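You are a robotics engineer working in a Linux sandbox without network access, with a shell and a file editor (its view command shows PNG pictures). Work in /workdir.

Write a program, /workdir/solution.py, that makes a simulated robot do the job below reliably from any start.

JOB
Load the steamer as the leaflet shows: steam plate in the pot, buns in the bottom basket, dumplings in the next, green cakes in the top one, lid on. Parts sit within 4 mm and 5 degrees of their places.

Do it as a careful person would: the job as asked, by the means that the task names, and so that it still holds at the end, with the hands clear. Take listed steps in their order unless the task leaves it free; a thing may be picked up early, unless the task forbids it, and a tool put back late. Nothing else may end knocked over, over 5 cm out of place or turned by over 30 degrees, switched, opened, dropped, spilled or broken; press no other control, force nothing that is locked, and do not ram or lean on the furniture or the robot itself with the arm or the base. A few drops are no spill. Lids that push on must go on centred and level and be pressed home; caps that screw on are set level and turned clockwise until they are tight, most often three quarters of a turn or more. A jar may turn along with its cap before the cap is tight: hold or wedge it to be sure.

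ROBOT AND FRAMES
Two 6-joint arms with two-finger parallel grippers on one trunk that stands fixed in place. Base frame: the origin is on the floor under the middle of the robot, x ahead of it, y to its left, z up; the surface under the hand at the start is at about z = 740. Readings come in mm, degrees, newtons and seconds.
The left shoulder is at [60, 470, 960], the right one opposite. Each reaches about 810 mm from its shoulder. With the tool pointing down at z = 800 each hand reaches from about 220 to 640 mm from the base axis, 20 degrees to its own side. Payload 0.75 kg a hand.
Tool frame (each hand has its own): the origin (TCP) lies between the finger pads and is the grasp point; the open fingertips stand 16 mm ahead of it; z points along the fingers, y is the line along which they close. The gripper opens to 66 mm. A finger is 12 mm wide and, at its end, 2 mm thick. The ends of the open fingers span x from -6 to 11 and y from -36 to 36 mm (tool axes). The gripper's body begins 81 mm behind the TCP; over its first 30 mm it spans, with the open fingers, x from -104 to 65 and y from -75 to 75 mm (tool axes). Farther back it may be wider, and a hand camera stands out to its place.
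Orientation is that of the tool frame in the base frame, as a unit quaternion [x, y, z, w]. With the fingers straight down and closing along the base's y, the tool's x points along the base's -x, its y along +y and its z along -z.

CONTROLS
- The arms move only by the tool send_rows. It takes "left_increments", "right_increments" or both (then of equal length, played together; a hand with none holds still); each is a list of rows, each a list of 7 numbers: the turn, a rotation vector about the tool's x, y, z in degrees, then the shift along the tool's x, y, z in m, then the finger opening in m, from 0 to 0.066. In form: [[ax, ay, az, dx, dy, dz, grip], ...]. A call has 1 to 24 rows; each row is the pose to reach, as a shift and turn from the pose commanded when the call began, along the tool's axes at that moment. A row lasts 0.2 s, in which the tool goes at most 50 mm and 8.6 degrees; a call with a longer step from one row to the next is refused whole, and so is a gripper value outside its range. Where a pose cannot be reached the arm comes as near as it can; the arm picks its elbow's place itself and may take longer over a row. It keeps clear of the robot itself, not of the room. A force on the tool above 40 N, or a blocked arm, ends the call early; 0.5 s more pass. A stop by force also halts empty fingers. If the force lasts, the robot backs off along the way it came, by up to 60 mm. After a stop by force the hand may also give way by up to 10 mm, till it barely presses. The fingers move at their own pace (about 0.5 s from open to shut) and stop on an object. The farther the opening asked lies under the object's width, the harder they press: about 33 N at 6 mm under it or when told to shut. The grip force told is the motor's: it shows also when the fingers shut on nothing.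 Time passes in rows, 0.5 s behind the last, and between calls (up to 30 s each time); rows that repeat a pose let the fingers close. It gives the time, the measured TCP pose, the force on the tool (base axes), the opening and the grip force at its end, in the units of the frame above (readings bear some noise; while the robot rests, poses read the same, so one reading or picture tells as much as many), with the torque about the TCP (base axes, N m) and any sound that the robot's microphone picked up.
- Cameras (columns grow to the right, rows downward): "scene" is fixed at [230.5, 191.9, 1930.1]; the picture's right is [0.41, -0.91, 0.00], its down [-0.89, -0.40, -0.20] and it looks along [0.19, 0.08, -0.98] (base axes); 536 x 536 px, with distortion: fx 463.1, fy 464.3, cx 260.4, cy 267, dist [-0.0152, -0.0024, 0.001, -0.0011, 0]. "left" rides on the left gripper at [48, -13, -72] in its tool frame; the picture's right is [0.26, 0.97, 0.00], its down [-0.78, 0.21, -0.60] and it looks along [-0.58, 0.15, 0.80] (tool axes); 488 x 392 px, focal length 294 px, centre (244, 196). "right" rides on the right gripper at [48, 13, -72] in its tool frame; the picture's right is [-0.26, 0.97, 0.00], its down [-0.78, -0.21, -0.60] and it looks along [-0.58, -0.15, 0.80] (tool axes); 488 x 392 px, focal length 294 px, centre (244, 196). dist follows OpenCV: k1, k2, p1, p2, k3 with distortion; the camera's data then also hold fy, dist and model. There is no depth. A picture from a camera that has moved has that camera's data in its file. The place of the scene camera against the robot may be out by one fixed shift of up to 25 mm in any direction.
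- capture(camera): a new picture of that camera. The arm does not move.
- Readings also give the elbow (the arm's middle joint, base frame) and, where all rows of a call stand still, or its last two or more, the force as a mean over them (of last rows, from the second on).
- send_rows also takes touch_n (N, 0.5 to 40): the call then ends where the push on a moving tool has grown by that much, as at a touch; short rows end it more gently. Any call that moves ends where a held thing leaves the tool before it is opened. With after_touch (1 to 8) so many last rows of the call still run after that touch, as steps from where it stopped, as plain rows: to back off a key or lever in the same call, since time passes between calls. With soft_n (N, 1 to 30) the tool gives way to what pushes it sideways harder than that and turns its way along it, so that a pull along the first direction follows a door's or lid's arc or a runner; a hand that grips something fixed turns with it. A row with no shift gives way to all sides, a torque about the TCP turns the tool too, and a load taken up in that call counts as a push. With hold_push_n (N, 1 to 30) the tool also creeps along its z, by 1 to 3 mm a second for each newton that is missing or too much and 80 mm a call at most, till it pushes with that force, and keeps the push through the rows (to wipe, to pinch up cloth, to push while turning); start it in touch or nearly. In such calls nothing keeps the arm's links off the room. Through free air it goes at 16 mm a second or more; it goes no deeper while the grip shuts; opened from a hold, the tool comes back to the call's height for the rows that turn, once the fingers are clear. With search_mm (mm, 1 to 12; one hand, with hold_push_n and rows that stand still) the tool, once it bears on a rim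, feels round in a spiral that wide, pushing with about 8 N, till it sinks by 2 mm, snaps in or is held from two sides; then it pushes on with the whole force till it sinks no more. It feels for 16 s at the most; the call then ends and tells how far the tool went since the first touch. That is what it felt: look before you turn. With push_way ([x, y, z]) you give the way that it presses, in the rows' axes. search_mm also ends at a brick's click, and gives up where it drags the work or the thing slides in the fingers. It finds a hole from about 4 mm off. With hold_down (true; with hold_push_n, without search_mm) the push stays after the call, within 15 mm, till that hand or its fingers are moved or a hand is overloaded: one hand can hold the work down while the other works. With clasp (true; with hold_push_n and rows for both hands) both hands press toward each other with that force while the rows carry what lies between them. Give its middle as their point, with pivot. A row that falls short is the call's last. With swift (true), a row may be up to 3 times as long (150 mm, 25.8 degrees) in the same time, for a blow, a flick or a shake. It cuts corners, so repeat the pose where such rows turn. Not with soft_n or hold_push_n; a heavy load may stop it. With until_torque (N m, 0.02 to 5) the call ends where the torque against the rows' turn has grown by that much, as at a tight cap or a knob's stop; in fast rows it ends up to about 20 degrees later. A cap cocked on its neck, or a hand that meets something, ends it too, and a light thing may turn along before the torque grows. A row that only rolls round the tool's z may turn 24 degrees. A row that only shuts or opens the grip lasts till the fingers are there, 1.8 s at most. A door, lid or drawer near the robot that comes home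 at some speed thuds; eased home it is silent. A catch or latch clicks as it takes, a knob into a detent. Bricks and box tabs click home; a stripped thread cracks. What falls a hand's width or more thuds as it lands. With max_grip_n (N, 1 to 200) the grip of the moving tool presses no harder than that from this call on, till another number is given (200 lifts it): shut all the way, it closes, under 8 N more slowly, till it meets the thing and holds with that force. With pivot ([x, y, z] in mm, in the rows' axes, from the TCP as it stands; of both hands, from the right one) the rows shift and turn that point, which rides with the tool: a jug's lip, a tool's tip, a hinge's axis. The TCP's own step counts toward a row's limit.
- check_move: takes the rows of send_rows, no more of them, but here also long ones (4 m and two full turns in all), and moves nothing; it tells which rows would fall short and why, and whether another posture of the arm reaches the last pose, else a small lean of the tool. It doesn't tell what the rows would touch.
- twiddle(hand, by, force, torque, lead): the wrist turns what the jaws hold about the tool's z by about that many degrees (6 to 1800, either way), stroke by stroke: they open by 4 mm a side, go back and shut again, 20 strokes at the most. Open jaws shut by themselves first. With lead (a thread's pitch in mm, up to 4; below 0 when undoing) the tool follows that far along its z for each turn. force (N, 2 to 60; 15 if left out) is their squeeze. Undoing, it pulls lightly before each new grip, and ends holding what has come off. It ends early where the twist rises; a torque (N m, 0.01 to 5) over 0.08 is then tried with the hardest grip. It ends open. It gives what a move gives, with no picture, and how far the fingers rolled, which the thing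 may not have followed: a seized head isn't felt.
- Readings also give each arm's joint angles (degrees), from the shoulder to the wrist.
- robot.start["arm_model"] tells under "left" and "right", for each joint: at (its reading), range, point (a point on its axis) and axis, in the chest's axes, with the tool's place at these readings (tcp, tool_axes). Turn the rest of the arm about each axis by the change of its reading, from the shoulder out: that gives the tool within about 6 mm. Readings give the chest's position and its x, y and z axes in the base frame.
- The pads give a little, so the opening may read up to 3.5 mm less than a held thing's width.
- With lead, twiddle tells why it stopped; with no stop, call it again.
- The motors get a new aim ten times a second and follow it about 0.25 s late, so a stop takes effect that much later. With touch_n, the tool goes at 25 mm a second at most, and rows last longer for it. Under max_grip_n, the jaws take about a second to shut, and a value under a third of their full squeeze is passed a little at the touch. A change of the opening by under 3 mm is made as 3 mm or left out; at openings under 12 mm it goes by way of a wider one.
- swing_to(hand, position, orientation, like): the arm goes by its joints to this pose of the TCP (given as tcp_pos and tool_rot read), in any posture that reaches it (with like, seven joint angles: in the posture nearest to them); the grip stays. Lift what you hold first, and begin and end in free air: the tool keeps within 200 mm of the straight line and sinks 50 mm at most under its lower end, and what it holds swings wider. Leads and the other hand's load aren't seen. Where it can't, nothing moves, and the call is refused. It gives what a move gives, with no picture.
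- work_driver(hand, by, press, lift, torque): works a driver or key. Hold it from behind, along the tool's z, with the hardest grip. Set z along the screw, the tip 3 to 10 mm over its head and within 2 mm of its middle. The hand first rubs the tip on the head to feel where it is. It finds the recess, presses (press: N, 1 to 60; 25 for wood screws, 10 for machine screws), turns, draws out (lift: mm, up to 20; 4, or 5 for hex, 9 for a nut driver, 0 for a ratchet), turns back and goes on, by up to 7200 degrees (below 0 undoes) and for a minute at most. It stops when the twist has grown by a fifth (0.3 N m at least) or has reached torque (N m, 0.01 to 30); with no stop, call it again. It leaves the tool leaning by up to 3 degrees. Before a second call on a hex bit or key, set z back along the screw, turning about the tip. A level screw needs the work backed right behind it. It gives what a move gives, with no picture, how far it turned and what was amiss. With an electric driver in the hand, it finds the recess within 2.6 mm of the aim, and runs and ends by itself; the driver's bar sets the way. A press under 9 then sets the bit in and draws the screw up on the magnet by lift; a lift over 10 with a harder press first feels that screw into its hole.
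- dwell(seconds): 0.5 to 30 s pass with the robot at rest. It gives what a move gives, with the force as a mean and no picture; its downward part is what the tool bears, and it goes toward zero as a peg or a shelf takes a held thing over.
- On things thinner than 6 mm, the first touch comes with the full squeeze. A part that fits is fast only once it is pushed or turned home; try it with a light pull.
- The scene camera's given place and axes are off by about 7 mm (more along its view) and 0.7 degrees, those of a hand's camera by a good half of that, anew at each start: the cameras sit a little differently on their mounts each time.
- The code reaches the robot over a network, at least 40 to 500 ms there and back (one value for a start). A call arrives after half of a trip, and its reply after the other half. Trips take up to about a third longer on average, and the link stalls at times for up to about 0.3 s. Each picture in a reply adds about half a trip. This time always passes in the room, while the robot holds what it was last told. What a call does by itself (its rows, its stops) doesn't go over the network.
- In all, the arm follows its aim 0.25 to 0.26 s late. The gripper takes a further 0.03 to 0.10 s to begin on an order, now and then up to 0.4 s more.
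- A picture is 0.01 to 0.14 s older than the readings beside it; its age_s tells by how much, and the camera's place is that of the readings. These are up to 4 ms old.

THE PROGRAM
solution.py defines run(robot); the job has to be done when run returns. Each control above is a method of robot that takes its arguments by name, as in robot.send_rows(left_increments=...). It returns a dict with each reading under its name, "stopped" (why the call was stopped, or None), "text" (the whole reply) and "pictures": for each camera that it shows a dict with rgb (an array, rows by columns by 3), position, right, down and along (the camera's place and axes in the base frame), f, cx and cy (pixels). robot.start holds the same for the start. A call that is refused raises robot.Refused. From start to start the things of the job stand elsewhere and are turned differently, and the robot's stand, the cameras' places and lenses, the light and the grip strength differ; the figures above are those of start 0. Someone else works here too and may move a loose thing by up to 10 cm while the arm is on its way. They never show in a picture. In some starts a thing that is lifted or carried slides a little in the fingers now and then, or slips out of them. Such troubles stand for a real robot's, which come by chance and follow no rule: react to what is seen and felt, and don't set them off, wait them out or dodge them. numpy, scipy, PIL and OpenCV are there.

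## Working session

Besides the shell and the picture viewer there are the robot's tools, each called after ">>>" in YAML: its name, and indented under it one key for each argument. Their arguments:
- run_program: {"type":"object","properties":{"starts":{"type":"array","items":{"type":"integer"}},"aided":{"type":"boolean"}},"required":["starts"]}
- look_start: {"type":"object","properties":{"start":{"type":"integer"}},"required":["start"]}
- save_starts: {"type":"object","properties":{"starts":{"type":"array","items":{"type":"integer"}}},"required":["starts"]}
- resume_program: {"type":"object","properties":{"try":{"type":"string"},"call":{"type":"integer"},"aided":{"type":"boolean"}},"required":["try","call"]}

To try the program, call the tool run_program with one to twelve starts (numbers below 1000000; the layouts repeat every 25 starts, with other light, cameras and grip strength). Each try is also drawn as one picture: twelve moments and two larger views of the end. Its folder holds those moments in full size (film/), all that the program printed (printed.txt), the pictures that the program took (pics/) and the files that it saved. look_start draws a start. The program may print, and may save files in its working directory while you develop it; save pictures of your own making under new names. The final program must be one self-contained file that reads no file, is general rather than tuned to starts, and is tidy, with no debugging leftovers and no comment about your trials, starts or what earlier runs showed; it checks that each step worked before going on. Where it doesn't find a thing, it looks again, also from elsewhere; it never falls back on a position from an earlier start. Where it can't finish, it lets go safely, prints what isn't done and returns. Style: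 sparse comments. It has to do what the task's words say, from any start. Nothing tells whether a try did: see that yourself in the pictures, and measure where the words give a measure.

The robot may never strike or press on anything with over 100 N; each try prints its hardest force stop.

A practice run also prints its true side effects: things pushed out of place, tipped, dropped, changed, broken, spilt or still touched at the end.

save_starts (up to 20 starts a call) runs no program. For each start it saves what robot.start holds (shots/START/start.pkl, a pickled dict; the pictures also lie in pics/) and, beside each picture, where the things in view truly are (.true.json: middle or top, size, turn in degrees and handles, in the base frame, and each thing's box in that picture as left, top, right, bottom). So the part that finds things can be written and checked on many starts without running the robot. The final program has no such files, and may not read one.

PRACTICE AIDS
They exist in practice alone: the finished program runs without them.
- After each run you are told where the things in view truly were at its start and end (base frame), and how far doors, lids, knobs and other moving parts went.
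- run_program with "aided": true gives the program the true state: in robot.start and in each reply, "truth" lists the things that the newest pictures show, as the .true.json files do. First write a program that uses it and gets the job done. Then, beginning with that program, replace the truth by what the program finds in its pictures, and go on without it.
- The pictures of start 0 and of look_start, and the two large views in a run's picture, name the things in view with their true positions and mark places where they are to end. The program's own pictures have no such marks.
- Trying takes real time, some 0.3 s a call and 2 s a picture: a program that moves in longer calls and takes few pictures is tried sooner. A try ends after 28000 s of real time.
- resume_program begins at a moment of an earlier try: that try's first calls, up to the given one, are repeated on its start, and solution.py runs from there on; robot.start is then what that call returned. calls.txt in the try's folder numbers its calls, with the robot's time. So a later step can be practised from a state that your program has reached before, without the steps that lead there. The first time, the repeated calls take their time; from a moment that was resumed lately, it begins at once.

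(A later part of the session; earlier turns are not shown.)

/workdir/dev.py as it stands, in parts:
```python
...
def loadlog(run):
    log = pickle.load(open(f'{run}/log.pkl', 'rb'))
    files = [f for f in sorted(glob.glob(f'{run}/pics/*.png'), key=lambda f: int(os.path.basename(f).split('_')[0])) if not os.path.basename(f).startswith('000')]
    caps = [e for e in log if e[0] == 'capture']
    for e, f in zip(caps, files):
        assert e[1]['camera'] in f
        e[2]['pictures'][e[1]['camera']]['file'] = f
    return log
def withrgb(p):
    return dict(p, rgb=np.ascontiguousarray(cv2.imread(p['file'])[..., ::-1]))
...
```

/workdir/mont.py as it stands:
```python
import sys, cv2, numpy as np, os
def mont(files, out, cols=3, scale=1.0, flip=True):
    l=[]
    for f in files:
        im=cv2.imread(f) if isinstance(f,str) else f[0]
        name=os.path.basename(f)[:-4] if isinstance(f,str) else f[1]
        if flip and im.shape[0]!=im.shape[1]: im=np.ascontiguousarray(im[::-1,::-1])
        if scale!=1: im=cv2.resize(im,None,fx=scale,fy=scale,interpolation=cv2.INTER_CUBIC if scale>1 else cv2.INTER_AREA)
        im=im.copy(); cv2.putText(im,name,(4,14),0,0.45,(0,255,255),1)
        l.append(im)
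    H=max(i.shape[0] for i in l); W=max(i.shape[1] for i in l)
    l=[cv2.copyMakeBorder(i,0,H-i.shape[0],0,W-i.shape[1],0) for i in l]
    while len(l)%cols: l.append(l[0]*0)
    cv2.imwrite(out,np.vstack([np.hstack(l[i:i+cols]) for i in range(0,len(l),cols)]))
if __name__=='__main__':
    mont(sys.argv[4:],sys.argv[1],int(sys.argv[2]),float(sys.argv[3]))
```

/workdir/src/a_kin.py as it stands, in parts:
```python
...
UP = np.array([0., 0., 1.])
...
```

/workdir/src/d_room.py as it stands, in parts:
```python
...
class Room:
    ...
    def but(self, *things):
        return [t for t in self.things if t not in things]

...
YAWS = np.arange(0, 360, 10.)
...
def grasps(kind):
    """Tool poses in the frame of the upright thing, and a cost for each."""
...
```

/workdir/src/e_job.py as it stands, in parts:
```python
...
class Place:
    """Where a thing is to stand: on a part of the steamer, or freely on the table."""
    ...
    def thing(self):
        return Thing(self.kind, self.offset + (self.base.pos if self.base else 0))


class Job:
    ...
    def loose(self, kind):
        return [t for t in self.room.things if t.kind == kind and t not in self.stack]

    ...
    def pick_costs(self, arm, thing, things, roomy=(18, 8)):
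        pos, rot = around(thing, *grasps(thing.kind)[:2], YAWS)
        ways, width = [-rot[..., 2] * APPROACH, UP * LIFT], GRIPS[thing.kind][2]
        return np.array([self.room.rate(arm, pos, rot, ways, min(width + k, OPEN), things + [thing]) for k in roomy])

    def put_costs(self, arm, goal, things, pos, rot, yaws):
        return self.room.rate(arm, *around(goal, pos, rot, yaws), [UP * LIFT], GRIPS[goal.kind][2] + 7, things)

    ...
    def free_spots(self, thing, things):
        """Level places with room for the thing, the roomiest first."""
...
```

```bash
cd /workdir && cat src/e_job.py
```

```text
# ---------------------------------------------------------------- the job

# Tool poses that sweep each arm's side of the table: x, y, z, yaw, lean, roll.
SURVEY = {
    'left': [(330, 700, 1010, 0, -12, 0), (400, 680, 1000, -30, -8, -15), (330, 600, 1020, -20, 10, 12),
             (430, 560, 1000, -55, 0, -20), (300, 480, 1020, 15, -15, -15), (380, 450, 1030, -25, 22, 10),
             (230, 400, 1020, -25, -18, 10), (420, 360, 1010, 0, 20, -18), (400, 280, 1000, 30, 0, -22),
             (330, 260, 1000, -20, 0, 22), (450, 220, 1010, -70, 0, 18), (300, 230, 1000, -60, -10, -15),
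             (230, 130, 1000, -15, -20, 12), (370, 90, 1000, 15, 20, 0), (340, 40, 990, 45, 0, -20),
             (290, 50, 980, -50, -5, 20)],
    'right': [(250, -480, 1010, 20, -15, -10), (400, -480, 1010, 35, 0, -20), (520, -430, 1000, 45, 10, 15),
              (360, -450, 1000, 70, 0, 18), (480, -340, 1010, 50, 22, -10), (520, -260, 1000, 95, -5, -15),
              (400, -280, 1010, 10, 0, 20), (240, -280, 1010, 20, -18, -12), (330, -220, 1000, 60, 0, 20),
              (480, -160, 1010, 25, 25, -10), (400, -140, 1000, 60, 10, -22), (230, -100, 1000, 15, -20, -12),
              (370, -70, 1000, -5, 15, 12), (350, -50, 1010, 40, 22, -15), (300, -20, 1000, 15, 5, 22),
              (330, -100, 990, 80, -5, 10)]}
COUNT = {'pot': 1, 'lid': 1, 'basket': 3, 'plate': 1, **FOOD}
# Where the leaflet puts things: height on the part below, and the foods' radius and first angle from the far handle.
SEAT = {('plate', 'pot'): 74., ('basket', 'pot'): 90., ('basket', 'basket'): 45., ('lid', 'basket'): 45.}
FLOOR = 12.
RINGS = {'bun': (41., 45.), 'dumpling': (44., 36.), 'cake': (44., 36.)}
BEARABLE = 45.


class Place:
    """Where a thing is to stand: on a part of the steamer, or freely on the table."""

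    def __init__(self, kind, offset, base=None, yaw=None):
        self.kind, self.offset, self.base, self.yaw = kind, np.array(offset, float), base, yaw

    def thing(self):
        return Thing(self.kind, self.offset + (self.base.pos if self.base else 0))


class Job:
    def __init__(self, robot):
        self.robot, self.room = robot, Room()
        self.left, self.right = self.arms = Arm(robot, 'left'), Arm(robot, 'right')
        self.active, self.stack = None, []
        self.dice = np.random.default_rng(1)

    # ------------------------------------------------------------ moving about

    def rest(self, arm):
        return arm.joints(np.array([290., 560. * SIDE[arm.hand], 1060.]), tool(0))

    def travel(self, arm, q, opening=None):
        if self.active not in (None, arm):
            self.travel(self.active, self.rest(self.active))
        self.active = arm
        if not arm.in_step:
            arm.swing(arm.q)
        arm.opening = arm.opening if opening is None else opening
        arm.follow(self.room.route(arm, q, self.room.things))

    def vantage(self, arm, thing, back, like=None, apart=()):
        """Joints that show the thing, with the tool turned about as given and away from other lines of sight."""
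        yaw, lean, far = np.mgrid[0:360:15., -15:61:15., 1:3.1:.5].reshape(3, -1)
        rot, radius = tool(yaw, lean), thing.shape.radius
        aim = np.outer(far, [5 - .5 * radius, 0, back + radius])
        pos = thing.middle - np.einsum('nij,nj->ni', rot, aim)
        cost = self.room.rate(arm, pos, rot, [], OPEN, self.room.things, margin=10)
        cost += 5 * (far - 1) + (lean / 40) ** 2 + between(rot, arm.pose()[1] if like is None else like) / 40
        eye = pos + rot @ arm.mount()[0]
        for other in apart:
            cost += 6 * ramp(unit(eye - thing.middle) @ unit(other - thing.middle), np.cos(.5), 1)
        order, skin = np.argsort(cost)[:25], thing.put(thing.shape.skin[::3] * [.9, .9, 1] + UP * 2)
        best = min(order, key=lambda i: cost[i] + 12 * hidden(skin, eye[i], self.room.but(thing)).mean())
        if cost[best] > 100:
            raise Trouble('the %s cannot be looked at' % thing.kind)
        return arm.joints(pos[best], rot[best])

    def view(self, arm, thing, back=70., like=None, apart=()):
        self.travel(arm, self.vantage(arm, thing, back, like, apart), OPEN)
        return arm.look()

    # ------------------------------------------------------------ mapping

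    def sweep(self, arm, jitter=0.):
        views = []
        for station in SURVEY[arm.hand]:
            station = station + self.dice.uniform(-1, 1, 6) * jitter * [25, 25, 10, 10, 5, 5]
            q = arm.joints(station[:3], tool(*station[3:]))
            if in_range(q) and self.room.gaps(*body(arm, q[None], OPEN), self.room.things).min() > 25:
                self.travel(arm, q, OPEN)
                views.append(arm.look())
        return views

    def spot_all(self, views):
        found = []
        for kind, count in COUNT.items():
            found += detect(kind, views, found)[:count]
        return found

    def align(self, arm, found, known):
        """Levels the arm's frame on the table and lays it over what the other arm has seen."""
        flat = [t for t in found if t.tilt < 6 and abs(self.room.off_board(t.pos)) > 15]
        pairs = [(t.pos, k.pos) for t in found for k in known if t.kind == k.kind and norm(t.pos - k.pos) < 35]
        pairs, feet = np.reshape(pairs, (-1, 2, 3)), np.reshape([t.pos for t in flat], (-1, 3))

        def moved(points, v):
            rel = points - shoulder(arm.hand)
            tipped = rel + np.radians(v[1]) * np.cross(unit(np.cross(UP, rel)), rel)
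            return shoulder(arm.hand) + tipped @ turn(UP * v[0]).T + v[2:]

        def errors(v):
            return np.r_[moved(feet, v)[:, 2] - self.room.level(feet),
                         (moved(pairs[:, 0], v) - pairs[:, 1])[:, :2].ravel() / 2, v / [1, .4, 8, 8, 6]]

        v = least_squares(errors, np.zeros(5), loss='soft_l1').x
        arm.cal[:2] += v[:2]
        arm.shift = arm.shift + v[2:]
        dbg('align', arm.hand, v, len(pairs), errors(v)[:len(feet)])

    def survey(self):
        for arm in self.arms[::-1]:
            arm.swing(self.rest(arm))
        views, features = {}, []
        for arm in self.arms:
            views[arm] = []
            for jitter in (0., 1., 1.):
                views[arm] += self.sweep(arm, jitter)
                points, doubt = calibrate(arm, views[arm])
                dbg('calibrated', arm.hand, len(points), float(doubt), arm.cal)
                if doubt < .45:
                    break
            else:
                raise Trouble('the %s camera could not be calibrated' % arm.hand)
            features.append(points)
            arm.grey = table_grey(views[arm])
            for view in views[arm]:
                view.update()
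            self.room.board = find_board(views[arm])
            self.align(arm, self.spot_all(views[arm]), self.room.things)
            for view in views[arm]:
                view.update()
            self.merge(arm, self.spot_all(views[arm]), views[arm])
        self.room.board = find_board(views[self.left] + views[self.right])
        pots = self.loose('pot')
        if not pots:
            raise Trouble('the pot was not found')
        self.stack = pots[:1]
        self.room.leaflet = find_leaflet(np.vstack(features), pots[0])
        self.room.extent = cv2.convexHull(np.float32([t.pos[:2] for t in self.room.things]))
        dbg('board', self.room.board, 'leaflet', self.room.leaflet)
        for t in self.room.things: dbg('thing', t.kind, t.middle, float(t.tilt), float(t.match), t.points, t.yaw)

    def merge(self, arm, found, views):
        for thing in found:
            twins = [t for t in self.room.things if clash(t, thing)]
            if not twins:
                self.room.things.append(thing)
                if thing.kind == 'basket':
                    thing.yaw = slat_direction(thing, facing(thing, views))
            elif twins[0].kind == thing.kind in ('plate', *FOOD) and thing.pos[1] * SIDE[arm.hand] > 0:
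                twins[0].become(thing)

    def loose(self, kind):
        return [t for t in self.room.things if t.kind == kind and t not in self.stack]

    def refit(self, thing, views, **spreads):
        """Updates the thing from the views. False if it is not there, None if they do not show its place."""
        seen = fit(thing, views, self.room.but(thing), **spreads)
        dbg('  refit', thing.kind, seen.middle, seen.middle - thing.middle, 'tilt', float(seen.tilt), 'match', float(seen.match), seen.points)
        if seen.points < 20:
            return None
        if seen.match > .42:
            thing.become(seen)
        return seen.match > .42

    def search(self, arm, thing):
        """Looks for a thing that is no longer where it was."""
        dbg('search', thing.kind, thing.pos)
        self.room.things = self.room.but(thing)
        views, top = [], self.stack[-1]
        centre = Thing('lid', np.r_[thing.pos[:2], max(self.room.level(thing.pos), min(thing.pos[2], TABLE + 20))])
        levels = [TABLE] + [t.pos[2] + FLOOR - BOARD / 2 for t in self.stack if t.kind == 'basket'][-1:]
        for attempt in range(6):
            if attempt < 4:
                views.append(self.view(arm, centre, 110., apart=[v.pos for v in views]))
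            else:
                views = self.sweep(self.arms[attempt % 2], 1.)
            found = [t for level in levels for t in detect(thing.kind, views, self.room.things, level)]
            if found:
                thing.become(min(found, key=lambda t: norm(t.pos - thing.pos)))
                self.room.things.append(thing)
                dbg('found', thing.pos)
                return
        raise Trouble('a %s was lost' % thing.kind)

    # ------------------------------------------------------------ planning

    def pick_costs(self, arm, thing, things, roomy=(18, 8)):
        pos, rot = around(thing, *grasps(thing.kind)[:2], YAWS)
        ways, width = [-rot[..., 2] * APPROACH, UP * LIFT], GRIPS[thing.kind][2]
        return np.array([self.room.rate(arm, pos, rot, ways, min(width + k, OPEN), things + [thing]) for k in roomy])

    def put_costs(self, arm, goal, things, pos, rot, yaws):
        return self.room.rate(arm, *around(goal, pos, rot, yaws), [UP * LIFT], GRIPS[goal.kind][2] + 7, things)

    def plan(self, arm, thing, place):
        """Cost, tool pose and opening of the best grasp that also serves at the place."""
        others, (pos, rot, cost) = self.room.but(thing), grasps(thing.kind)
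        pick = self.pick_costs(arm, thing, others) + cost[:, None]
        twist = 0. if None in (place.yaw, thing.yaw) else place.yaw - thing.yaw
        put = self.put_costs(arm, place.thing(), others, pos, rot, YAWS + twist)
        any_way = put.min(1, keepdims=True)
        if place.yaw is not None:
            any_way = np.minimum(any_way + 20, np.minimum(put, np.roll(put, len(YAWS) // 2, 1)))
        total = pick + any_way
        k, g, y = np.unravel_index(np.argmin(total), total.shape)
        pos, rot = around(thing, pos[g:g + 1], rot[g:g + 1], YAWS[y:y + 1])
        dbg('  plan', arm.hand, thing.kind, 'grasp', int(g), 'yaw', float(YAWS[y]), 'cost', float(pick[k, g, y]), float(total[k, g, y]))
        return total[k, g, y], pos[0, 0], rot[0, 0], min(GRIPS[thing.kind][2] + (18, 8)[k], OPEN)

    def free_spots(self, thing, things):
        """Level places with room for the thing, the roomiest first."""
        radius = thing.shape.radius
        spots = GRID[::5, ::5].reshape(-1, 3)
        edge = self.room.off_board(spots)
        on_table = np.array([cv2.pointPolygonTest(self.room.extent, tuple(s[:2]), True) > 0 for s in spots])
        spots = spots[(edge < -28) | (on_table & (edge > radius + 8))]
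        spots[:, 2] = self.room.level(spots)
        room = np.min([norm((spots - t.pos)[:, :2]) - t.shape.radius - 14 * (t.kind == 'pot') for t in things], axis=0) - radius
        return spots[room > 8], room[room > 8]

    def best_relay(self, thing, place, things):
        """Cost, arm and spot for bringing the thing to where the left arm can take it on."""
        pos, rot, cost = grasps(thing.kind)
        final = self.put_costs(self.left, place.thing(), things, pos, rot, YAWS).min(1) + cost
        picks = [self.pick_costs(arm, thing, things).min((0, 2)) + cost for arm in self.arms]
        spots, room = self.free_spots(thing, things)
        far = np.array([norm((spots - shoulder(arm.hand))[:, :2]) for arm in self.arms])
        rough = (np.maximum(far - 560, 0) ** 2).sum(0) / 2500 + 8 * np.exp(-room / 12)
        best, tried = (np.inf, None, None), []
        for i in np.argsort(rough):
            if len(tried) < 14 and all(norm(spots[i] - s) > 25 for s in tried):
                tried.append(spots[i])
                there = Thing(thing.kind, spots[i])
                onward = (self.pick_costs(self.left, there, things, (18,)).min((0, 2)) + final).min() + 8 * np.exp(-room[i] / 12)
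                for arm, pick in zip(self.arms, picks):
                    if onward + pick.min() < best[0]:
                        total = onward + (pick + self.put_costs(arm, there, things, pos, rot, YAWS).min(1)).min()
                        best = min(best, (total, arm, spots[i]), key=lambda b: b[0])
        dbg('  relay', thing.kind, float(best[0]), best[1] and best[1].hand, best[2])
        return best

    # ------------------------------------------------------------ handling

    def take(self, arm, thing, place):
        cost, pos, rot, opening = self.plan(arm, thing, place)
        eye = pos - rot[..., 2] * APPROACH + rot @ arm.mount()[0]
        views = [self.view(arm, thing, like=rot, apart=[eye])]
        tilt = {'dumpling': 10., 'cake': 10.}.get(thing.kind, 2.)
        for attempt in range(5):
            before = thing.middle
            if not self.refit(thing, views[-1:], side=7., up=2., tilt=tilt):
                self.search(arm, thing)
                raise Trouble('the %s had been moved' % thing.kind)
            if attempt and norm(thing.middle - before) < 6:
                self.refit(thing, views[-2:], side=3., up=3., tilt=tilt)
                here = arm.pose()[0] + rot[..., 2] * APPROACH
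                pos = pos + thing.middle - before
                if norm(pos - here) < 8:
                    break
            if thing.kind == 'basket':
                thing.yaw = slat_direction(thing, views[-1:])
            for other in self.room.but(thing, *self.stack):
                if norm(other.pos - thing.pos) < 110 + thing.shape.radius:
                    self.refit(other, views[-1:], side=4., up=1.5, tilt=2.)
            cost, pos, rot, opening = self.plan(arm, thing, place)
            if cost > 4 * BEARABLE:
                raise Trouble('the %s cannot be grasped there' % thing.kind)
            self.travel(arm, arm.joints(pos - rot[..., 2] * APPROACH, rot), OPEN)
            views.append(arm.look())
        else:
            raise Trouble('the %s does not keep still' % thing.kind)
        arm.line(pos - rot[..., 2] * (APPROACH - 8), rot, opening=opening)
        arm.line(pos, rot)
        pos, rot = arm.pose()
        width, force = GRIPS[thing.kind][2:]
        arm.set_fingers(0., max_grip_n=force)
        dbg('grasped', thing.kind, arm.width, arm.pose()[0] - pos)
        if not width - 8 < arm.width < width + 6:
            raise Trouble('the grasp missed the %s' % thing.kind)
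        self.room.things.remove(thing)
        arm.load = Thing(thing.kind, (thing.pos - pos) @ rot, thing.axis @ rot)
        arm.load.pos[1] += (GRIPS[thing.kind][0] * np.sign(arm.load.middle[1]) - arm.load.middle[1])
        arm.load.yaw = None if thing.yaw is None else thing.yaw - heading(rot)
        arm.line(pos + UP * LIFT, rot)

    def carried(self, arm):
        pos, rot = arm.pose()
        return Thing(arm.load.kind, pos + rot @ arm.load.pos, rot @ arm.load.axis)

    def check_load(self, arm, view, side=2.5, tilt=6.):
        guess = self.carried(arm)
        seen = fit(guess, [view], side=side, up=side, tilt=1. if guess.kind == 'bun' else tilt)
        pos, rot = arm.pose()
        dbg('  load', (seen.middle - guess.middle) @ rot, 'axis', 57.3 * (seen.axis - guess.axis) @ rot, 'match', float(seen.match), seen.points, arm.width)
        if seen.points > 15 and seen.match > .35:
            arm.load.become(Thing(seen.kind, (seen.pos - pos) @ rot, seen.axis @ rot))
        elif arm.width < GRIPS[seen.kind][2] - 8:
            raise Trouble('the %s has slipped out' % seen.kind)

    def put_pose(self, arm, place, keep=False):
        """The tool pose that stands the load on its place: the best one, or the one turned as now."""
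        (pos, rot), held = arm.pose(), self.carried(arm)
        pos, rot = (pos - held.pos) @ upright(held.axis), upright(held.axis).T @ rot
        yaws, extra = (np.zeros(1), 0) if keep else (np.arange(-180, 180, 5.), 0)
        if None not in (place.yaw, arm.load.yaw):
            twist = (place.yaw - arm.load.yaw - heading(rot) + 90) % 180 - 90
            yaws, extra = (yaws + twist * (abs(twist) < 15), 0) if keep else (yaws + twist, 20 * (yaws % 180 != 0))
        cost = self.put_costs(arm, place.thing(), self.room.things, pos[None], rot[None], yaws)[0] + extra
        if not keep and cost.min() > 4 * BEARABLE:
            raise Trouble('the %s cannot be put down as it is held' % held.kind)
        pos, rot = around(place.thing(), pos[None], rot[None], yaws[[np.argmin(cost)]])
        dbg('  put', float(cost.min()), pos[0, 0], float(heading(rot[0, 0])))
        return pos[0, 0], rot[0, 0]

    def put(self, arm, thing, place):
        if thing.kind not in FOOD:
            self.check_load(arm, arm.look())
        pos, rot = self.put_pose(arm, place)
        self.travel(arm, arm.joints(pos + UP * LIFT, rot))
        view = arm.look()
        self.check_load(arm, view)
        if place.base:
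            seen = fit(place.base, [view], self.room.but(place.base) + [self.carried(arm)], side=2., up=.7, tilt=.3)
            dbg('  base', seen.pos - place.base.pos, float(seen.match), seen.points)
            if seen.points > 40 and seen.match > .5:
                place.base.pos = seen.pos
        pos, rot = self.put_pose(arm, place, keep=True)
        if thing.kind not in FOOD:
            arm.settle(pos + UP * 16, rot)
            self.check_load(arm, arm.look(), 1.5, 3.)
            pos, rot = self.put_pose(arm, place, keep=True)
        arm.line(pos - UP * (0. if thing.kind in FOOD else 2.), rot, pace=8.)
        thing.become(place.thing())
        thing.yaw = None if arm.load.yaw is None else arm.load.yaw + heading(arm.pose()[1])
        self.room.things.append(thing)
        arm.load = None
        arm.set_fingers(min(GRIPS[thing.kind][2] + (7 if thing.kind in FOOD else 14), OPEN))
        arm.line(pos + UP * LIFT, rot)

    def transfer(self, arm, thing, place):
        dbg('TRANSFER', arm.hand, thing.kind, thing.pos, place.thing().pos)
        try:
            self.take(arm, thing, place)
            self.put(arm, thing, place)
        except Trouble:
            self.let_go(arm, thing)
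            raise

    def let_go(self, arm, thing):
        held = arm.load is not None
        if held:
            thing.become(self.carried(arm))
            thing.axis, arm.load = UP, None
        if arm.opening < OPEN:
            arm.set_fingers(min(GRIPS[thing.kind][2] + 10, OPEN))
            pos, rot = arm.pose()
            arm.line(pos - rot[..., 2] * 30, rot)
        if held:
            self.search(arm, thing)

    def measure(self, thing, count=2, tilt=2.):
        """Fits a part of the steamer, and what it stands on, from fresh views."""
        views = []
        for _ in range(count):
            views.append(self.view(self.left, thing, apart=[v.pos for v in views]))
        return self.refit(thing, views, side=4., up=3., tilt=tilt), views

    def bring(self, thing, place):
        """Brings the thing to its place, by way of the table if the left arm cannot do it in one go."""
        direct = self.plan(self.left, thing, place)[0]
        if direct > 22:
            cost, arm, spot = self.best_relay(thing, place, self.room.but(thing))
            if cost < direct:
                if cost > 2 * BEARABLE:
                    raise Trouble('the %s is out of reach' % thing.kind)
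                self.transfer(arm, thing, Place(thing.kind, spot))
        self.transfer(self.left, thing, place)

    def seated(self, thing, place):
        food = thing.kind in FOOD
        there, views = self.measure(thing, 1 if food else 2, 6. if food else 2.)
        if not there:
            self.search(self.left, thing)
            return False
        self.refit(place.base, views, side=1.5, up=1., tilt=.3)
        off = thing.pos - place.thing().pos
        if thing.kind == 'basket':
            thing.yaw = slat_direction(thing, views)
        dbg('SEATED', thing.kind, off, float(thing.tilt), thing.yaw, place.yaw)
        return norm(off[:2]) < 3.5 and abs(off[2]) < 4 and thing.tilt < (12 if food else 1.8)

    def fill(self, place):
        thing = None
        for attempt in range(5):
            try:
                if thing not in self.room.things:
                    choice = self.loose(place.kind)
                    if not choice:
                        return False
                    thing = min(choice, key=lambda t: norm(t.pos - shoulder('left')))
                self.bring(thing, place)
                if self.seated(thing, place):
                    self.stack.append(thing)
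                    return True
            except Trouble as trouble:
                dbg('TROUBLE', trouble)
                if attempt >= 2: return False  # dbg
        return False

    def load(self):
        self.survey()
        pot = base = self.stack[0]
        pot.yaw = handle_direction(pot, self.measure(pot, 3)[1])
        dbg('pot', pot.pos, float(pot.yaw))
        if not self.fill(Place('plate', UP * SEAT['plate', 'pot'], pot)):
            raise Trouble('plate')
        for food, count in FOOD.items():
            if not self.fill(Place('basket', UP * SEAT['basket', base.kind], base, pot.yaw)):
                raise Trouble('basket')
            base, (radius, first) = self.stack[-1], RINGS[food]
            slots = circle(count) @ turn(UP * (pot.yaw + first)).T * radius + UP * FLOOR
            for slot in sorted(slots, key=lambda s: -norm(base.pos + s - shoulder('left'))):
                if not self.fill(Place(food, slot, base)):
                    print('not done:', food)
        if not self.fill(Place('lid', UP * SEAT['lid', 'basket'], base)):
            raise Trouble('lid')
        self.travel(self.left, self.rest(self.left))


def run(robot):
    Job(robot).load()
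```

>>> run_program:
  starts: [0,1,4]
  aided: true

```text
start 0: the program ran to its end; ended at 203 s after 80 calls; force stops 0; side effects: none; picture: runs/010_start0/film.png
truly, at the start (base frame, mm): steamer pot middle [565.0, 300.0, 788.0], turned -30.0 degrees; steam plate middle [681.0, -119.0, 751.0], turned 92.0 degrees; bamboo steamer basket middle [581.0, 515.0, 766.0], turned -94.0 degrees; frozen white bun middle [319.0, 315.0, 764.0], turned -166.0 degrees; frozen white bun middle [412.0, 321.0, 764.0], turned -53.0 degrees; frozen white bun middle [334.0, 242.0, 764.0], turned -16.0 degrees; frozen white bun middle [412.0, 242.0, 764.0], turned 21.0 degrees; bamboo steamer basket middle [479.0, 775.0, 766.0], turned -164.0 degrees; frozen yellow dumpling middle [501.0, -67.0, 756.0], turned -134.0 degrees; frozen yellow dumpling middle [432.0, 113.0, 764.0], turned -155.0 degrees; frozen yellow dumpling middle [346.0, 110.0, 764.0], turned 79.0 degrees; frozen yellow dumpling middle [378.0, -213.0, 756.0], turned -37.0 degrees; frozen yellow dumpling middle [393.0, 8.0, 764.0], turned -125.0 degrees; bamboo steamer basket middle [375.0, 495.0, 766.0], turned -40.0 degrees; frozen green rice cake middle [283.0, 108.0, 755.0], turned -98.0 degrees; frozen green rice cake middle [303.0, -42.0, 758.0], turned -26.0 degrees
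truly, at the end (base frame, mm): steamer pot middle [565.0, 300.0, 788.0], turned -30.0 degrees; steam plate middle [681.0, -119.0, 751.0], turned 92.0 degrees; bamboo steamer basket middle [581.0, 515.0, 766.0], turned -94.0 degrees; frozen white bun middle [412.0, 321.0, 764.0], turned -53.0 degrees; frozen white bun middle [412.0, 242.0, 764.0], turned 21.0 degrees; bamboo steamer basket middle [479.0, 775.0, 766.0], turned -164.0 degrees; frozen yellow dumpling middle [501.0, -67.0, 756.0], turned -134.0 degrees; frozen yellow dumpling middle [432.0, 113.0, 764.0], turned -155.0 degrees; frozen yellow dumpling middle [346.0, 110.0, 764.0], turned 79.0 degrees; frozen yellow dumpling middle [378.0, -213.0, 756.0], turned -37.0 degrees; frozen yellow dumpling middle [393.0, 8.0, 764.0], turned -125.0 degrees; bamboo steamer basket middle [375.0, 495.0, 766.0], turned -40.0 degrees; frozen green rice cake middle [283.0, 108.0, 755.0], turned -98.0 degrees; frozen green rice cake middle [303.0, -42.0, 758.0], turned -26.0 degrees; frozen green rice cake middle [565.0, -160.0, 750.0], turned -106.0 degrees; frozen green rice cake middle [470.0, -245.0, 750.0], turned 147.0 degrees
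Traceback (most recent call last):
  File "solution.py", line 1292, in run
    try: _run(spy)
         ~~~~^^^^^
  File "solution.py", line 1269, in run
    Job(robot).load()
    ~~~~~~~~~~~~~~~^^
  File "solution.py", line 1254, in load
    raise Trouble('plate')
<run_path>.Trouble: plate

calls 81 real 222 cpu 39

start 1: the program ran to its end; ended at 187 s after 80 calls; force stops 0; side effects: none; picture: runs/010_start1/film.png
truly, at the start (base frame, mm): steamer pot middle [515.0, 200.0, 788.0], turned -30.0 degrees; steam plate middle [567.0, -215.0, 751.0], turned 94.0 degrees; bamboo steamer basket middle [553.0, 427.0, 766.0], turned -89.0 degrees; frozen white bun middle [233.0, 223.0, 761.0], turned -155.0 degrees; frozen white bun middle [362.0, 221.0, 764.0], turned -53.0 degrees; frozen white bun middle [261.0, 121.0, 764.0], turned 85.0 degrees; frozen white bun middle [362.0, 142.0, 764.0], turned 21.0 degrees; bamboo steamer basket middle [412.0, 643.0, 766.0], turned -86.0 degrees; frozen yellow dumpling middle [456.0, -273.0, 756.0], turned 10.0 degrees; frozen yellow dumpling middle [362.0, 71.0, 764.0], turned -53.0 degrees; frozen yellow dumpling middle [230.0, 49.0, 756.0], turned 113.0 degrees; frozen yellow dumpling middle [287.0, 1.0, 764.0], turned -175.0 degrees; frozen yellow dumpling middle [299.0, -136.0, 764.0], turned 118.0 degrees; bamboo steamer basket middle [325.0, 395.0, 766.0], turned -40.0 degrees; frozen green rice cake middle [362.0, -71.0, 758.0], turned -90.0 degrees; frozen green rice cake middle [237.0, -134.0, 755.0], turned -13.0 degrees
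truly, at the end (base frame, mm): steamer pot middle [515.0, 200.0, 788.0], turned -30.0 degrees; steam plate middle [567.0, -215.0, 751.0], turned 94.0 degrees; bamboo steamer basket middle [553.0, 427.0, 766.0], turned -89.0 degrees; frozen white bun middle [362.0, 221.0, 764.0], turned -53.0 degrees; frozen white bun middle [261.0, 121.0, 764.0], turned 85.0 degrees; frozen white bun middle [362.0, 142.0, 764.0], turned 21.0 degrees; bamboo steamer basket middle [412.0, 643.0, 766.0], turned -86.0 degrees; frozen yellow dumpling middle [456.0, -273.0, 756.0], turned 10.0 degrees; frozen yellow dumpling middle [362.0, 71.0, 764.0], turned -53.0 degrees; frozen yellow dumpling middle [230.0, 49.0, 756.0], turned 113.0 degrees; frozen yellow dumpling middle [287.0, 1.0, 764.0], turned -175.0 degrees; frozen yellow dumpling middle [299.0, -136.0, 764.0], turned 118.0 degrees; bamboo steamer basket middle [325.0, 395.0, 766.0], turned -40.0 degrees; frozen green rice cake middle [237.0, -134.0, 755.0], turned -13.0 degrees; frozen green rice cake middle [346.0, -266.0, 755.0], turned -170.0 degrees; frozen green rice cake middle [312.0, -329.0, 750.0], turned -42.0 degrees
Traceback (most recent call last):
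  File "solution.py", line 1292, in run
    try: _run(spy)
         ~~~~^^^^^
  File "solution.py", line 1269, in run
    Job(robot).load()
    ~~~~~~~~~~~~~~~^^
  File "solution.py", line 1254, in load
    raise Trouble('plate')
<run_path>.Trouble: plate

calls 81 real 213 cpu 48

start 4: the program ran to its end; ended at 192 s after 80 calls; force stops 0; side effects: none; picture: runs/010_start4/film.png
truly, at the start (base frame, mm): steamer pot middle [565.0, 200.0, 788.0], turned -30.0 degrees; steam plate middle [635.0, -263.0, 751.0], turned -104.0 degrees; bamboo steamer basket middle [595.0, 433.0, 766.0], turned -87.0 degrees; frozen white bun middle [334.0, 221.0, 764.0], turned -90.0 degrees; frozen white bun middle [412.0, 221.0, 764.0], turned -53.0 degrees; frozen white bun middle [334.0, 142.0, 764.0], turned -16.0 degrees; frozen white bun middle [412.0, 142.0, 764.0], turned 21.0 degrees; bamboo steamer basket middle [575.0, 667.0, 766.0], turned -128.0 degrees; frozen yellow dumpling middle [318.0, 76.0, 764.0], turned -20.0 degrees; frozen yellow dumpling middle [412.0, 71.0, 764.0], turned -53.0 degrees; frozen yellow dumpling middle [349.0, -33.0, 764.0], turned 110.0 degrees; frozen yellow dumpling middle [412.0, 0.0, 764.0], turned 21.0 degrees; frozen yellow dumpling middle [344.0, -105.0, 764.0], turned -160.0 degrees; bamboo steamer basket middle [375.0, 395.0, 766.0], turned -40.0 degrees; frozen green rice cake middle [421.0, -80.0, 758.0], turned 74.0 degrees; frozen green rice cake middle [342.0, -183.0, 758.0], turned -40.0 degrees
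truly, at the end (base frame, mm): steamer pot middle [565.0, 200.0, 788.0], turned -30.0 degrees; steam plate middle [635.0, -263.0, 751.0], turned -104.0 degrees; bamboo steamer basket middle [595.0, 433.0, 766.0], turned -87.0 degrees; frozen white bun middle [334.0, 221.0, 764.0], turned -90.0 degrees; frozen white bun middle [412.0, 221.0, 764.0], turned -53.0 degrees; frozen white bun middle [334.0, 142.0, 764.0], turned -16.0 degrees; frozen white bun middle [412.0, 142.0, 764.0], turned 21.0 degrees; bamboo steamer basket middle [575.0, 667.0, 766.0], turned -128.0 degrees; frozen yellow dumpling middle [318.0, 76.0, 764.0], turned -20.0 degrees; frozen yellow dumpling middle [349.0, -33.0, 764.0], turned 110.0 degrees; frozen yellow dumpling middle [412.0, 0.0, 764.0], turned 21.0 degrees; frozen yellow dumpling middle [344.0, -105.0, 764.0], turned -160.0 degrees; bamboo steamer basket middle [375.0, 395.0, 766.0], turned -40.0 degrees; frozen green rice cake middle [421.0, -80.0, 758.0], turned 74.0 degrees; frozen green rice cake middle [342.0, -183.0, 758.0], turned -40.0 degrees; frozen green rice cake middle [435.0, -173.0, 758.0], turned -153.0 degrees
Traceback (most recent call last):
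  File "solution.py", line 1292, in run
    try: _run(spy)
         ~~~~^^^^^
  File "solution.py", line 1269, in run
    Job(robot).load()
    ~~~~~~~~~~~~~~~^^
  File "solution.py", line 1254, in load
    raise Trouble('plate')
<run_path>.Trouble: plate

calls 81 real 218 cpu 45
```

```bash
cd /workdir && grep -v '   follow\|   route' runs/010_start0/notes.txt; grep -v '   follow\|   route\|thing' runs/010_start1/notes.txt;  grep -v '   follow\|   route\|thing' runs/010_start4/notes.txt; sed -n 1,12p runs/010_start0/notes.txt
```

```text
35 calibrated left 931 0.15 [-0.  -0.3 -0.1  2.1  2.6 -2.9 -3.6 -1.9 -2.1  0.  -0.1  0. ]
35 align left [0.  0.4 0.  0.  0.9] 0 [ 0.1  1.  -0.3  0.2 -2.2  0.1 -0.1  0.4 -0.3  0.1  0.5  0.  -0.2 -0.8  6.2  1.3 -0.5 -7.9]
68 calibrated right 550 0.17 [-0.  -0.1  0.2 -1.6  1.3 -1.7 -0.9 -2.3 -5.8 -0.2  0.4 -0.1]
68 align right [1.1 0.  5.4 0.8 0.5] 17 [ 0.1  0.5  0.5 -1.  -1.1 -1.1 -1.  -1.   2.   1.4  1.7]
68 board (array([367.98065186, 103.25805664]), array([[ 0.99993963, -0.01098835],
       [ 0.01098835,  0.99993963]]), array([ 75.9185791 , 255.54510498])) leaflet (array([-0.86741375,  0.08076004,  0.49099002]), np.float64(-240.33017554090276), np.float64(368.39593739732595))
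68 thing pot [558.2 306.  789.6] 0.47 0.85 1832 None
68 thing lid [596.3  74.2 765.1] 0.59 0.79 848 None
68 thing basket [572.6 521.  766.5] 0.39 0.90 1555 85.93602
68 thing basket [366.9 499.1 767.3] 0.46 0.86 1277 -40.74785
68 thing basket [468.6 779.  765.4] 1.04 0.85 893 17.39488
68 thing plate [ 679.2 -112.   751.5] 0.19 0.79 467 None
68 thing bun [405.2 326.  765.6] 1.36 0.84 336 None
68 thing bun [405.7 246.5 766.3] 1.52 0.84 273 None
68 thing bun [328.1 246.3 766.3] 1.66 0.88 168 None
68 thing bun [312.5 319.2 766.2] 0.81 0.84 181 None
68 thing dumpling [341.5 114.4 764.3] 0.53 0.81 269 None
68 thing dumpling [427.4 118.1 764. ] 0.22 0.76 304 None
68 thing dumpling [389.2  12.9 764. ] 0.40 0.78 204 None
68 thing dumpling [498.1 -62.  754.2] 0.19 0.79 192 None
68 thing dumpling [ 375.7 -208.6  754.3] 0.46 0.77 68 None
68 thing cake [ 562.  -154.3  752.2] 2.90 0.90 277 None
68 thing cake [277.7 112.7 757.5] 14.29 0.91 189 None
68 thing cake [ 357.6 -119.1  759.6] 0.85 0.92 88 None
68 thing cake [ 468.  -239.9  751.8] 1.92 0.91 88 None
68 thing cake [299.  -38.3 758.8] 0.80 0.90 88 None
75   refit pot [558.5 306.2 790.3] [0.3 0.2 0.7] tilt 0.17 match 0.84 740
75 pot [558.4 306.1 741.8] -30.00
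75   plan left plate grasp 0 yaw 0.00 cost inf inf
75   relay plate inf None None
75 TRANSFER left plate [ 679.2 -112.1  740.5] [558.4 306.1 815.8]
75   plan left plate grasp 0 yaw 0.00 cost inf inf
77   refit plate [ 679.3 -113.3  752.2] [ 0.1 -1.3  0.6] tilt 0.32 match 0.86 127
77   refit cake [ 562.5 -155.2  752.6] [ 0.5 -0.8  0.4] tilt 1.29 match 0.80 55
77   plan left plate grasp 0 yaw 0.00 cost inf inf
77 TROUBLE the plate cannot be grasped there
77   plan left plate grasp 0 yaw 0.00 cost inf inf
77   relay plate inf None None
77 TRANSFER left plate [ 679.4 -113.4  741.2] [558.4 306.1 815.8]
77   plan left plate grasp 0 yaw 0.00 cost inf inf
79   refit plate [ 679.2 -113.5  752.5] [-0.1 -0.1  0.3] tilt 0.40 match 0.89 128
79   refit cake [ 562.4 -155.6  752.9] [-0.1 -0.4  0.2] tilt 1.09 match 0.82 57
79   plan left plate grasp 0 yaw 0.00 cost inf inf
79 TROUBLE the plate cannot be grasped there
79   plan left plate grasp 0 yaw 0.00 cost inf inf
79   relay plate inf None None
79 TRANSFER left plate [ 679.2 -113.6  741.5] [558.4 306.1 815.8]
79   plan left plate grasp 0 yaw 0.00 cost inf inf
81   refit plate [ 679.6 -113.5  752.8] [0.4 0.  0.4] tilt 0.38 match 0.82 125
81   refit cake [ 563.1 -155.8  753. ] [ 0.8 -0.2  0.1] tilt 1.16 match 0.82 60
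81   plan left plate grasp 0 yaw 0.00 cost inf inf
81 TROUBLE the plate cannot be grasped there
35 calibrated left 809 0.16 [ 0.  -0.6  0.3  2.3  0.7  2.4 -2.6  1.5  1.3  0.3 -0.4 -0.1]
35 align left [ 0.   0.2  0.   0.  -0.4] 0 [ 1.3  2.4  0.7  0.1 -0.5  1.3 -0.4  0.4  1.1 -1.  -1.7 -2.1 -1.2  1.5 -6.8]
68 calibrated right 1014 0.16 [ 0.  -0.1  0.1  2.9 -0.   1.8 -5.2 -0.  -0.3 -0.6  0.5  0.2]
68 align right [-0.2 -0.2 10.  -2.1 -0.8] 16 [-0.6 -0.1 -0.2  2.5  0.6 -1.3 -2.  -1.9 -1.2  8.2  0.7  0.4  1.3]
68 board (array([327.15655518,   3.84155273]), array([[ 0.99995  , -0.0099995],
       [ 0.0099995,  0.99995  ]]), array([ 76.06127167, 255.07731628])) leaflet (array([-0.86844554, -0.02744439,  0.49502439]), np.float64(-214.84954965638047), np.float64(200.45525231407956))
75   refit pot [516.3 206.5 790.3] [ 0.3 -0.   0.1] tilt 0.34 match 0.85 756
75 pot [516.5 206.2 741.8] -29.00
75   plan left plate grasp 0 yaw 0.00 cost inf inf
75   relay plate inf None None
75 TRANSFER left plate [ 573.8 -208.5  739.9] [516.5 206.2 815.8]
75   plan left plate grasp 0 yaw 0.00 cost inf inf
77   refit plate [ 575.5 -209.1  753.2] [ 1.6 -0.6  2.4] tilt 0.94 match 0.81 128
77   refit dumpling [ 465.9 -270.6  754.9] [ 2.2 -3.4  1.5] tilt 0.89 match 0.66 52
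77   plan left plate grasp 0 yaw 0.00 cost inf inf
77 TROUBLE the plate cannot be grasped there
77   plan left plate grasp 0 yaw 0.00 cost inf inf
77   relay plate inf None None
77 TRANSFER left plate [ 575.7 -209.2  742.2] [516.5 206.2 815.8]
77   plan left plate grasp 0 yaw 0.00 cost inf inf
79   refit plate [ 575.  -209.   753.4] [-0.5  0.   0.2] tilt 0.81 match 0.83 128
79   refit dumpling [ 465.5 -270.3  755.1] [-0.4  0.3  0.2] tilt 0.98 match 0.70 46
79   plan left plate grasp 0 yaw 0.00 cost inf inf
79 TROUBLE the plate cannot be grasped there
79   plan left plate grasp 0 yaw 0.00 cost inf inf
79   relay plate inf None None
79 TRANSFER left plate [ 575.1 -209.1  742.4] [516.5 206.2 815.8]
79   plan left plate grasp 0 yaw 0.00 cost inf inf
81   refit plate [ 574.9 -208.6  753.9] [-0.1  0.5  0.5] tilt 0.80 match 0.83 128
81   refit dumpling [ 465.8 -270.1  755.4] [0.3 0.2 0.3] tilt 1.36 match 0.75 48
81   plan left plate grasp 0 yaw 0.00 cost inf inf
81 TROUBLE the plate cannot be grasped there
35 calibrated left 1441 0.15 [ 0.   0.4 -0.4 -0.6 -1.  -0.2  1.8  2.5  0.8 -0.1 -0.1  0.3]
35 align left [ 0.  -0.   0.   0.   1.8] 0 [ -0.3  -0.1   0.3   0.1   0.8   0.5   0.3   0.    0.2   0.1  -0.2  -1.3  -0.8 -12.5   1.3   2.8  -1.9]
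68 calibrated right 706 0.17 [-0.  -0.  -0.6 -6.5 -0.6  0.9 -4.4 -3.1  1.5 -0.5  0.3  0.1]
68 align right [ 1.7  0.4 -4.2  1.7 -0.7] 18 [ 1.   0.3  1.4 -0.3 -0.7 -1.  -1.5 -1.1 -1.3 -1.8  1.7  1.4  0.8  0.9]
68 board (array([375. ,  -4.5]), array([[ 6.123234e-17, -1.000000e+00],
       [ 1.000000e+00,  6.123234e-17]]), array([255. ,  73.5])) leaflet (array([-0.86326181, -0.00460479,  0.50473542]), np.float64(-277.7923528263176), np.float64(230.14756804474962))
75   refit pot [568.9 196.9 788.6] [-0.4  0.6  0.4] tilt 0.23 match 0.79 806
75 pot [568.7 197.  740.1] -30.00
75   plan left plate grasp 0 yaw 0.00 cost inf inf
75   relay plate inf None None
75 TRANSFER left plate [ 637.2 -267.5  740.3] [568.7 197.  814.1]
75   plan left plate grasp 0 yaw 0.00 cost inf inf
77   refit plate [ 638.4 -267.4  750.2] [ 1.1  0.1 -1.1] tilt 0.11 match 0.81 128
77   refit cake [ 498.7 -243.   751.9] [ 0.7  0.9 -0.1] tilt 2.20 match 0.94 40
77   plan left plate grasp 0 yaw 0.00 cost inf inf
77 TROUBLE the plate cannot be grasped there
77   plan left plate grasp 0 yaw 0.00 cost inf inf
77   relay plate inf None None
77 TRANSFER left plate [ 638.4 -267.4  739.2] [568.7 197.  814.1]
77   plan left plate grasp 0 yaw 0.00 cost inf inf
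79   refit plate [ 639.4 -267.7  749.5] [ 0.9 -0.3 -0.7] tilt 0.23 match 0.83 128
79   refit cake [ 498.8 -242.5  751.8] [ 0.2  0.6 -0.1] tilt 2.04 match 0.86 30
79   plan left plate grasp 0 yaw 0.00 cost inf inf
79 TROUBLE the plate cannot be grasped there
79   plan left plate grasp 0 yaw 0.00 cost inf inf
79   relay plate inf None None
79 TRANSFER left plate [ 639.4 -267.7  738.5] [568.7 197.  814.1]
79   plan left plate grasp 0 yaw 0.00 cost inf inf
81   refit plate [ 639.5 -268.2  749.3] [ 0.1 -0.5 -0.1] tilt 0.29 match 0.84 128
81   refit cake [ 498.8 -243.   751.7] [-0.  -0.5 -0.1] tilt 1.63 match 0.84 45
81   plan left plate grasp 0 yaw 0.00 cost inf inf
81 TROUBLE the plate cannot be grasped there
3    route 0 0 0.00 [230.9 218.2]
4    follow left 8 [ 0.  -0.2  0.8] [ 0.1 -0.1 -0.  -0.2  0.  -0.1] 66.00
5    route 0 0 0.00 [218.6 238.8]
6    follow left 8 [0.4 0.8 0.1] [ 0.   0.1 -0.2  0.1  0.   0.2] 66.00
7    route 0 0 0.00 [238.9 215.2]
8    follow left 10 [-1.6 -1.2  4.1] [-0.1 -1.1  0.2  0.1 -0.1  0. ] 66.00
9    route 0 0 0.00 [216.9 236.5]
10    follow left 11 [ 0.1 -0.2  1.2] [-0.2 -0.2 -0.1  0.2  0.  -0. ] 66.00
11    route 0 0 0.00 [237.8 195. ]
12    follow left 14 [-0.4 -0.9  3.6] [-0.2 -0.8 -0.  -0.  -0.1 -0.1] 66.00
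13    route 0 0 0.00 [197.8 256.9]
14    follow left 12 [-1.1 -1.8  2.3] [-0.4 -0.2 -0.3  0.1  0.5 -0.2] 66.00
```

```bash
cd /workdir && cat dev.py; ls runs/010_start0 runs/010_start0/pics | head -40
```

```text
"""Offline helpers: load the sources and recorded runs."""
import glob, pickle, json, sys, os, time
import numpy as np, cv2
np.set_printoptions(precision=2, suppress=True, linewidth=200)
from mont import mont
SRC = sorted(glob.glob('/workdir/src/[a-y]_*.py'))
for _f in SRC: exec(compile(open(_f).read(), _f, 'exec'))
def loadlog(run):
    log = pickle.load(open(f'{run}/log.pkl', 'rb'))
    files = [f for f in sorted(glob.glob(f'{run}/pics/*.png'), key=lambda f: int(os.path.basename(f).split('_')[0])) if not os.path.basename(f).startswith('000')]
    caps = [e for e in log if e[0] == 'capture']
    for e, f in zip(caps, files):
        assert e[1]['camera'] in f
        e[2]['pictures'][e[1]['camera']]['file'] = f
    return log
def withrgb(p):
    return dict(p, rgb=np.ascontiguousarray(cv2.imread(p['file'])[..., ::-1]))
class Fake:
    def __init__(s, log): s.start = log[0][2]
def survey(run):
    log = loadlog(run); out = {}
    for h in ('left', 'right'):
        a = Arm(Fake(log), h)
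        out[h] = a, [View(a, withrgb(e[2]['pictures'][h])) for e in log if e[0] == 'capture' and e[1]['camera'] == h]
    truth = {(t['name'], tuple(t['centre'])): t for e in log for t in e[2].get('truth') or []}
    return out, list(truth.values())
def draw(view, things, k=1., crop=None):
    im = cv2.resize(view.rgb[..., ::-1], None, fx=k, fy=k, interpolation=cv2.INTER_CUBIC).copy()
    for t in things:
        if unit(t.middle - view.pos) @ view.axes[:, 2] < .3: continue
        for pts, col, own in curves(t, view):
            px = view.project(pts); ok = sample(view.free, px) > .9
            if ok.any(): ok[ok] = ~hidden(pts[ok], view.pos, [o for o in things if o is not t] + [t] * own)
            for p in (px[ok] + .5) * k - .5: cv2.circle(im, tuple((p * 16).astype(int)), 14, (255, 0, 255) if col else (0, 255, 255), -1, cv2.LINE_AA, 4)
    if crop is not None:
        c = ((view.project(crop[0][None])[0] + .5) * k).astype(int); r = crop[1]
        im = cv2.getRectSubPix(im, (2 * r, 2 * r), tuple(map(float, c)))
    return np.ascontiguousarray(im[::-1, ::-1])
KIND = lambda n: [k for k in ('pot', 'plate', 'basket', 'lid', 'bun', 'dumpling', 'cake', 'board') if k in n][0]
runs/010_start0:
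calls.txt
film
film.png
log.pkl
notes.txt
pics
printed.txt
solution.py

runs/010_start0/pics:
000_left.json
000_left.png
000_right.json
000_right.png
000_scene.json
000_scene.png
005_left.json
005_left.png
007_left.json
007_left.png
010_left.json
010_left.png
012_left.json
012_left.png
015_left.json
015_left.png
017_left.json
017_left.png
020_left.json
020_left.png
022_left.json
022_left.png
025_left.json
025_left.png
027_left.json
027_left.png
030_left.json
030_left.png
032_left.json
```

```bash
cd /workdir && cat >> dev.py <<'EOF'
class End(BaseException): pass
class Replay:
    class Refused(Exception): pass
    def __init__(s, run, stop=None):
        s.log = loadlog(run); s.start = s.log[0][2]; s.i = 1; s.stop = stop or len(s.log)
    def __getattr__(s, name):
        def call(**k):
            if s.i >= s.stop or s.log[s.i][0] != name: raise End('%d %s' % (s.i, name))
            r = dict(s.log[s.i][2]); s.i += 1
            if 'refused' in r: raise s.Refused(r['refused'])
            if r.get('pictures'): r['pictures'] = {h: withrgb(p) for h, p in r['pictures'].items()}
            return r
        return call
def replay(run, stop=None, fn='load'):
    r = Replay(run, stop); job = Job(r)
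    try: getattr(job, fn)()
    except End as e: print('end', e)
    except Trouble as e: print('trouble', e)
    return job
EOF
cat > tmp/t1.py <<'EOF'
import sys; sys.path.insert(0,'/workdir')
from dev import *
job = replay('runs/010_start0', 75)
plate = job.loose('plate')[0]; pot = job.stack[0]
place = Place('plate', UP*74, pot)
things = job.room.but(plate)
pos, rot, cost = grasps('plate')
print('final', job.put_costs(job.left, place.thing(), things, pos, rot, YAWS).min(1))
for arm in job.arms: print('pick', job.pick_costs(arm, plate, things).min((0,2)))
spots, room = job.free_spots(plate, things)
print(len(spots), spots[:,:2].round(), room.round())
print(job.room.extent[:,0])
EOF
python3 tmp/t1.py
```

```text
end 75 send_rows
final [3.38 2.84 2.35 2.85 3.36 3.85 4.42 5.   5.48 5.76 6.17 9.2 ]
pick [inf inf inf inf inf inf inf inf inf inf inf inf]
pick [  inf   inf   inf   inf   inf   inf   inf   inf   inf 10.38 10.62 11.17]
9 [[ 630.  -90.]
 [ 645. -105.]
 [ 645.  -90.]
 [ 660. -120.]
 [ 660. -105.]
 [ 660.  -90.]
 [ 660.  -75.]
 [ 675. -105.]
 [ 675.  -90.]] [ 8. 11. 19. 18. 24. 27. 13. 38. 33.]
[[ 679.23 -112.07]
 [ 572.42  520.92]
 [ 468.61  778.55]
 [ 366.86  498.93]
 [ 312.46  318.93]
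 [ 280.21  112.72]
 [ 299.13  -38.28]
 [ 375.82 -208.61]
 [ 467.65 -239.94]]
```

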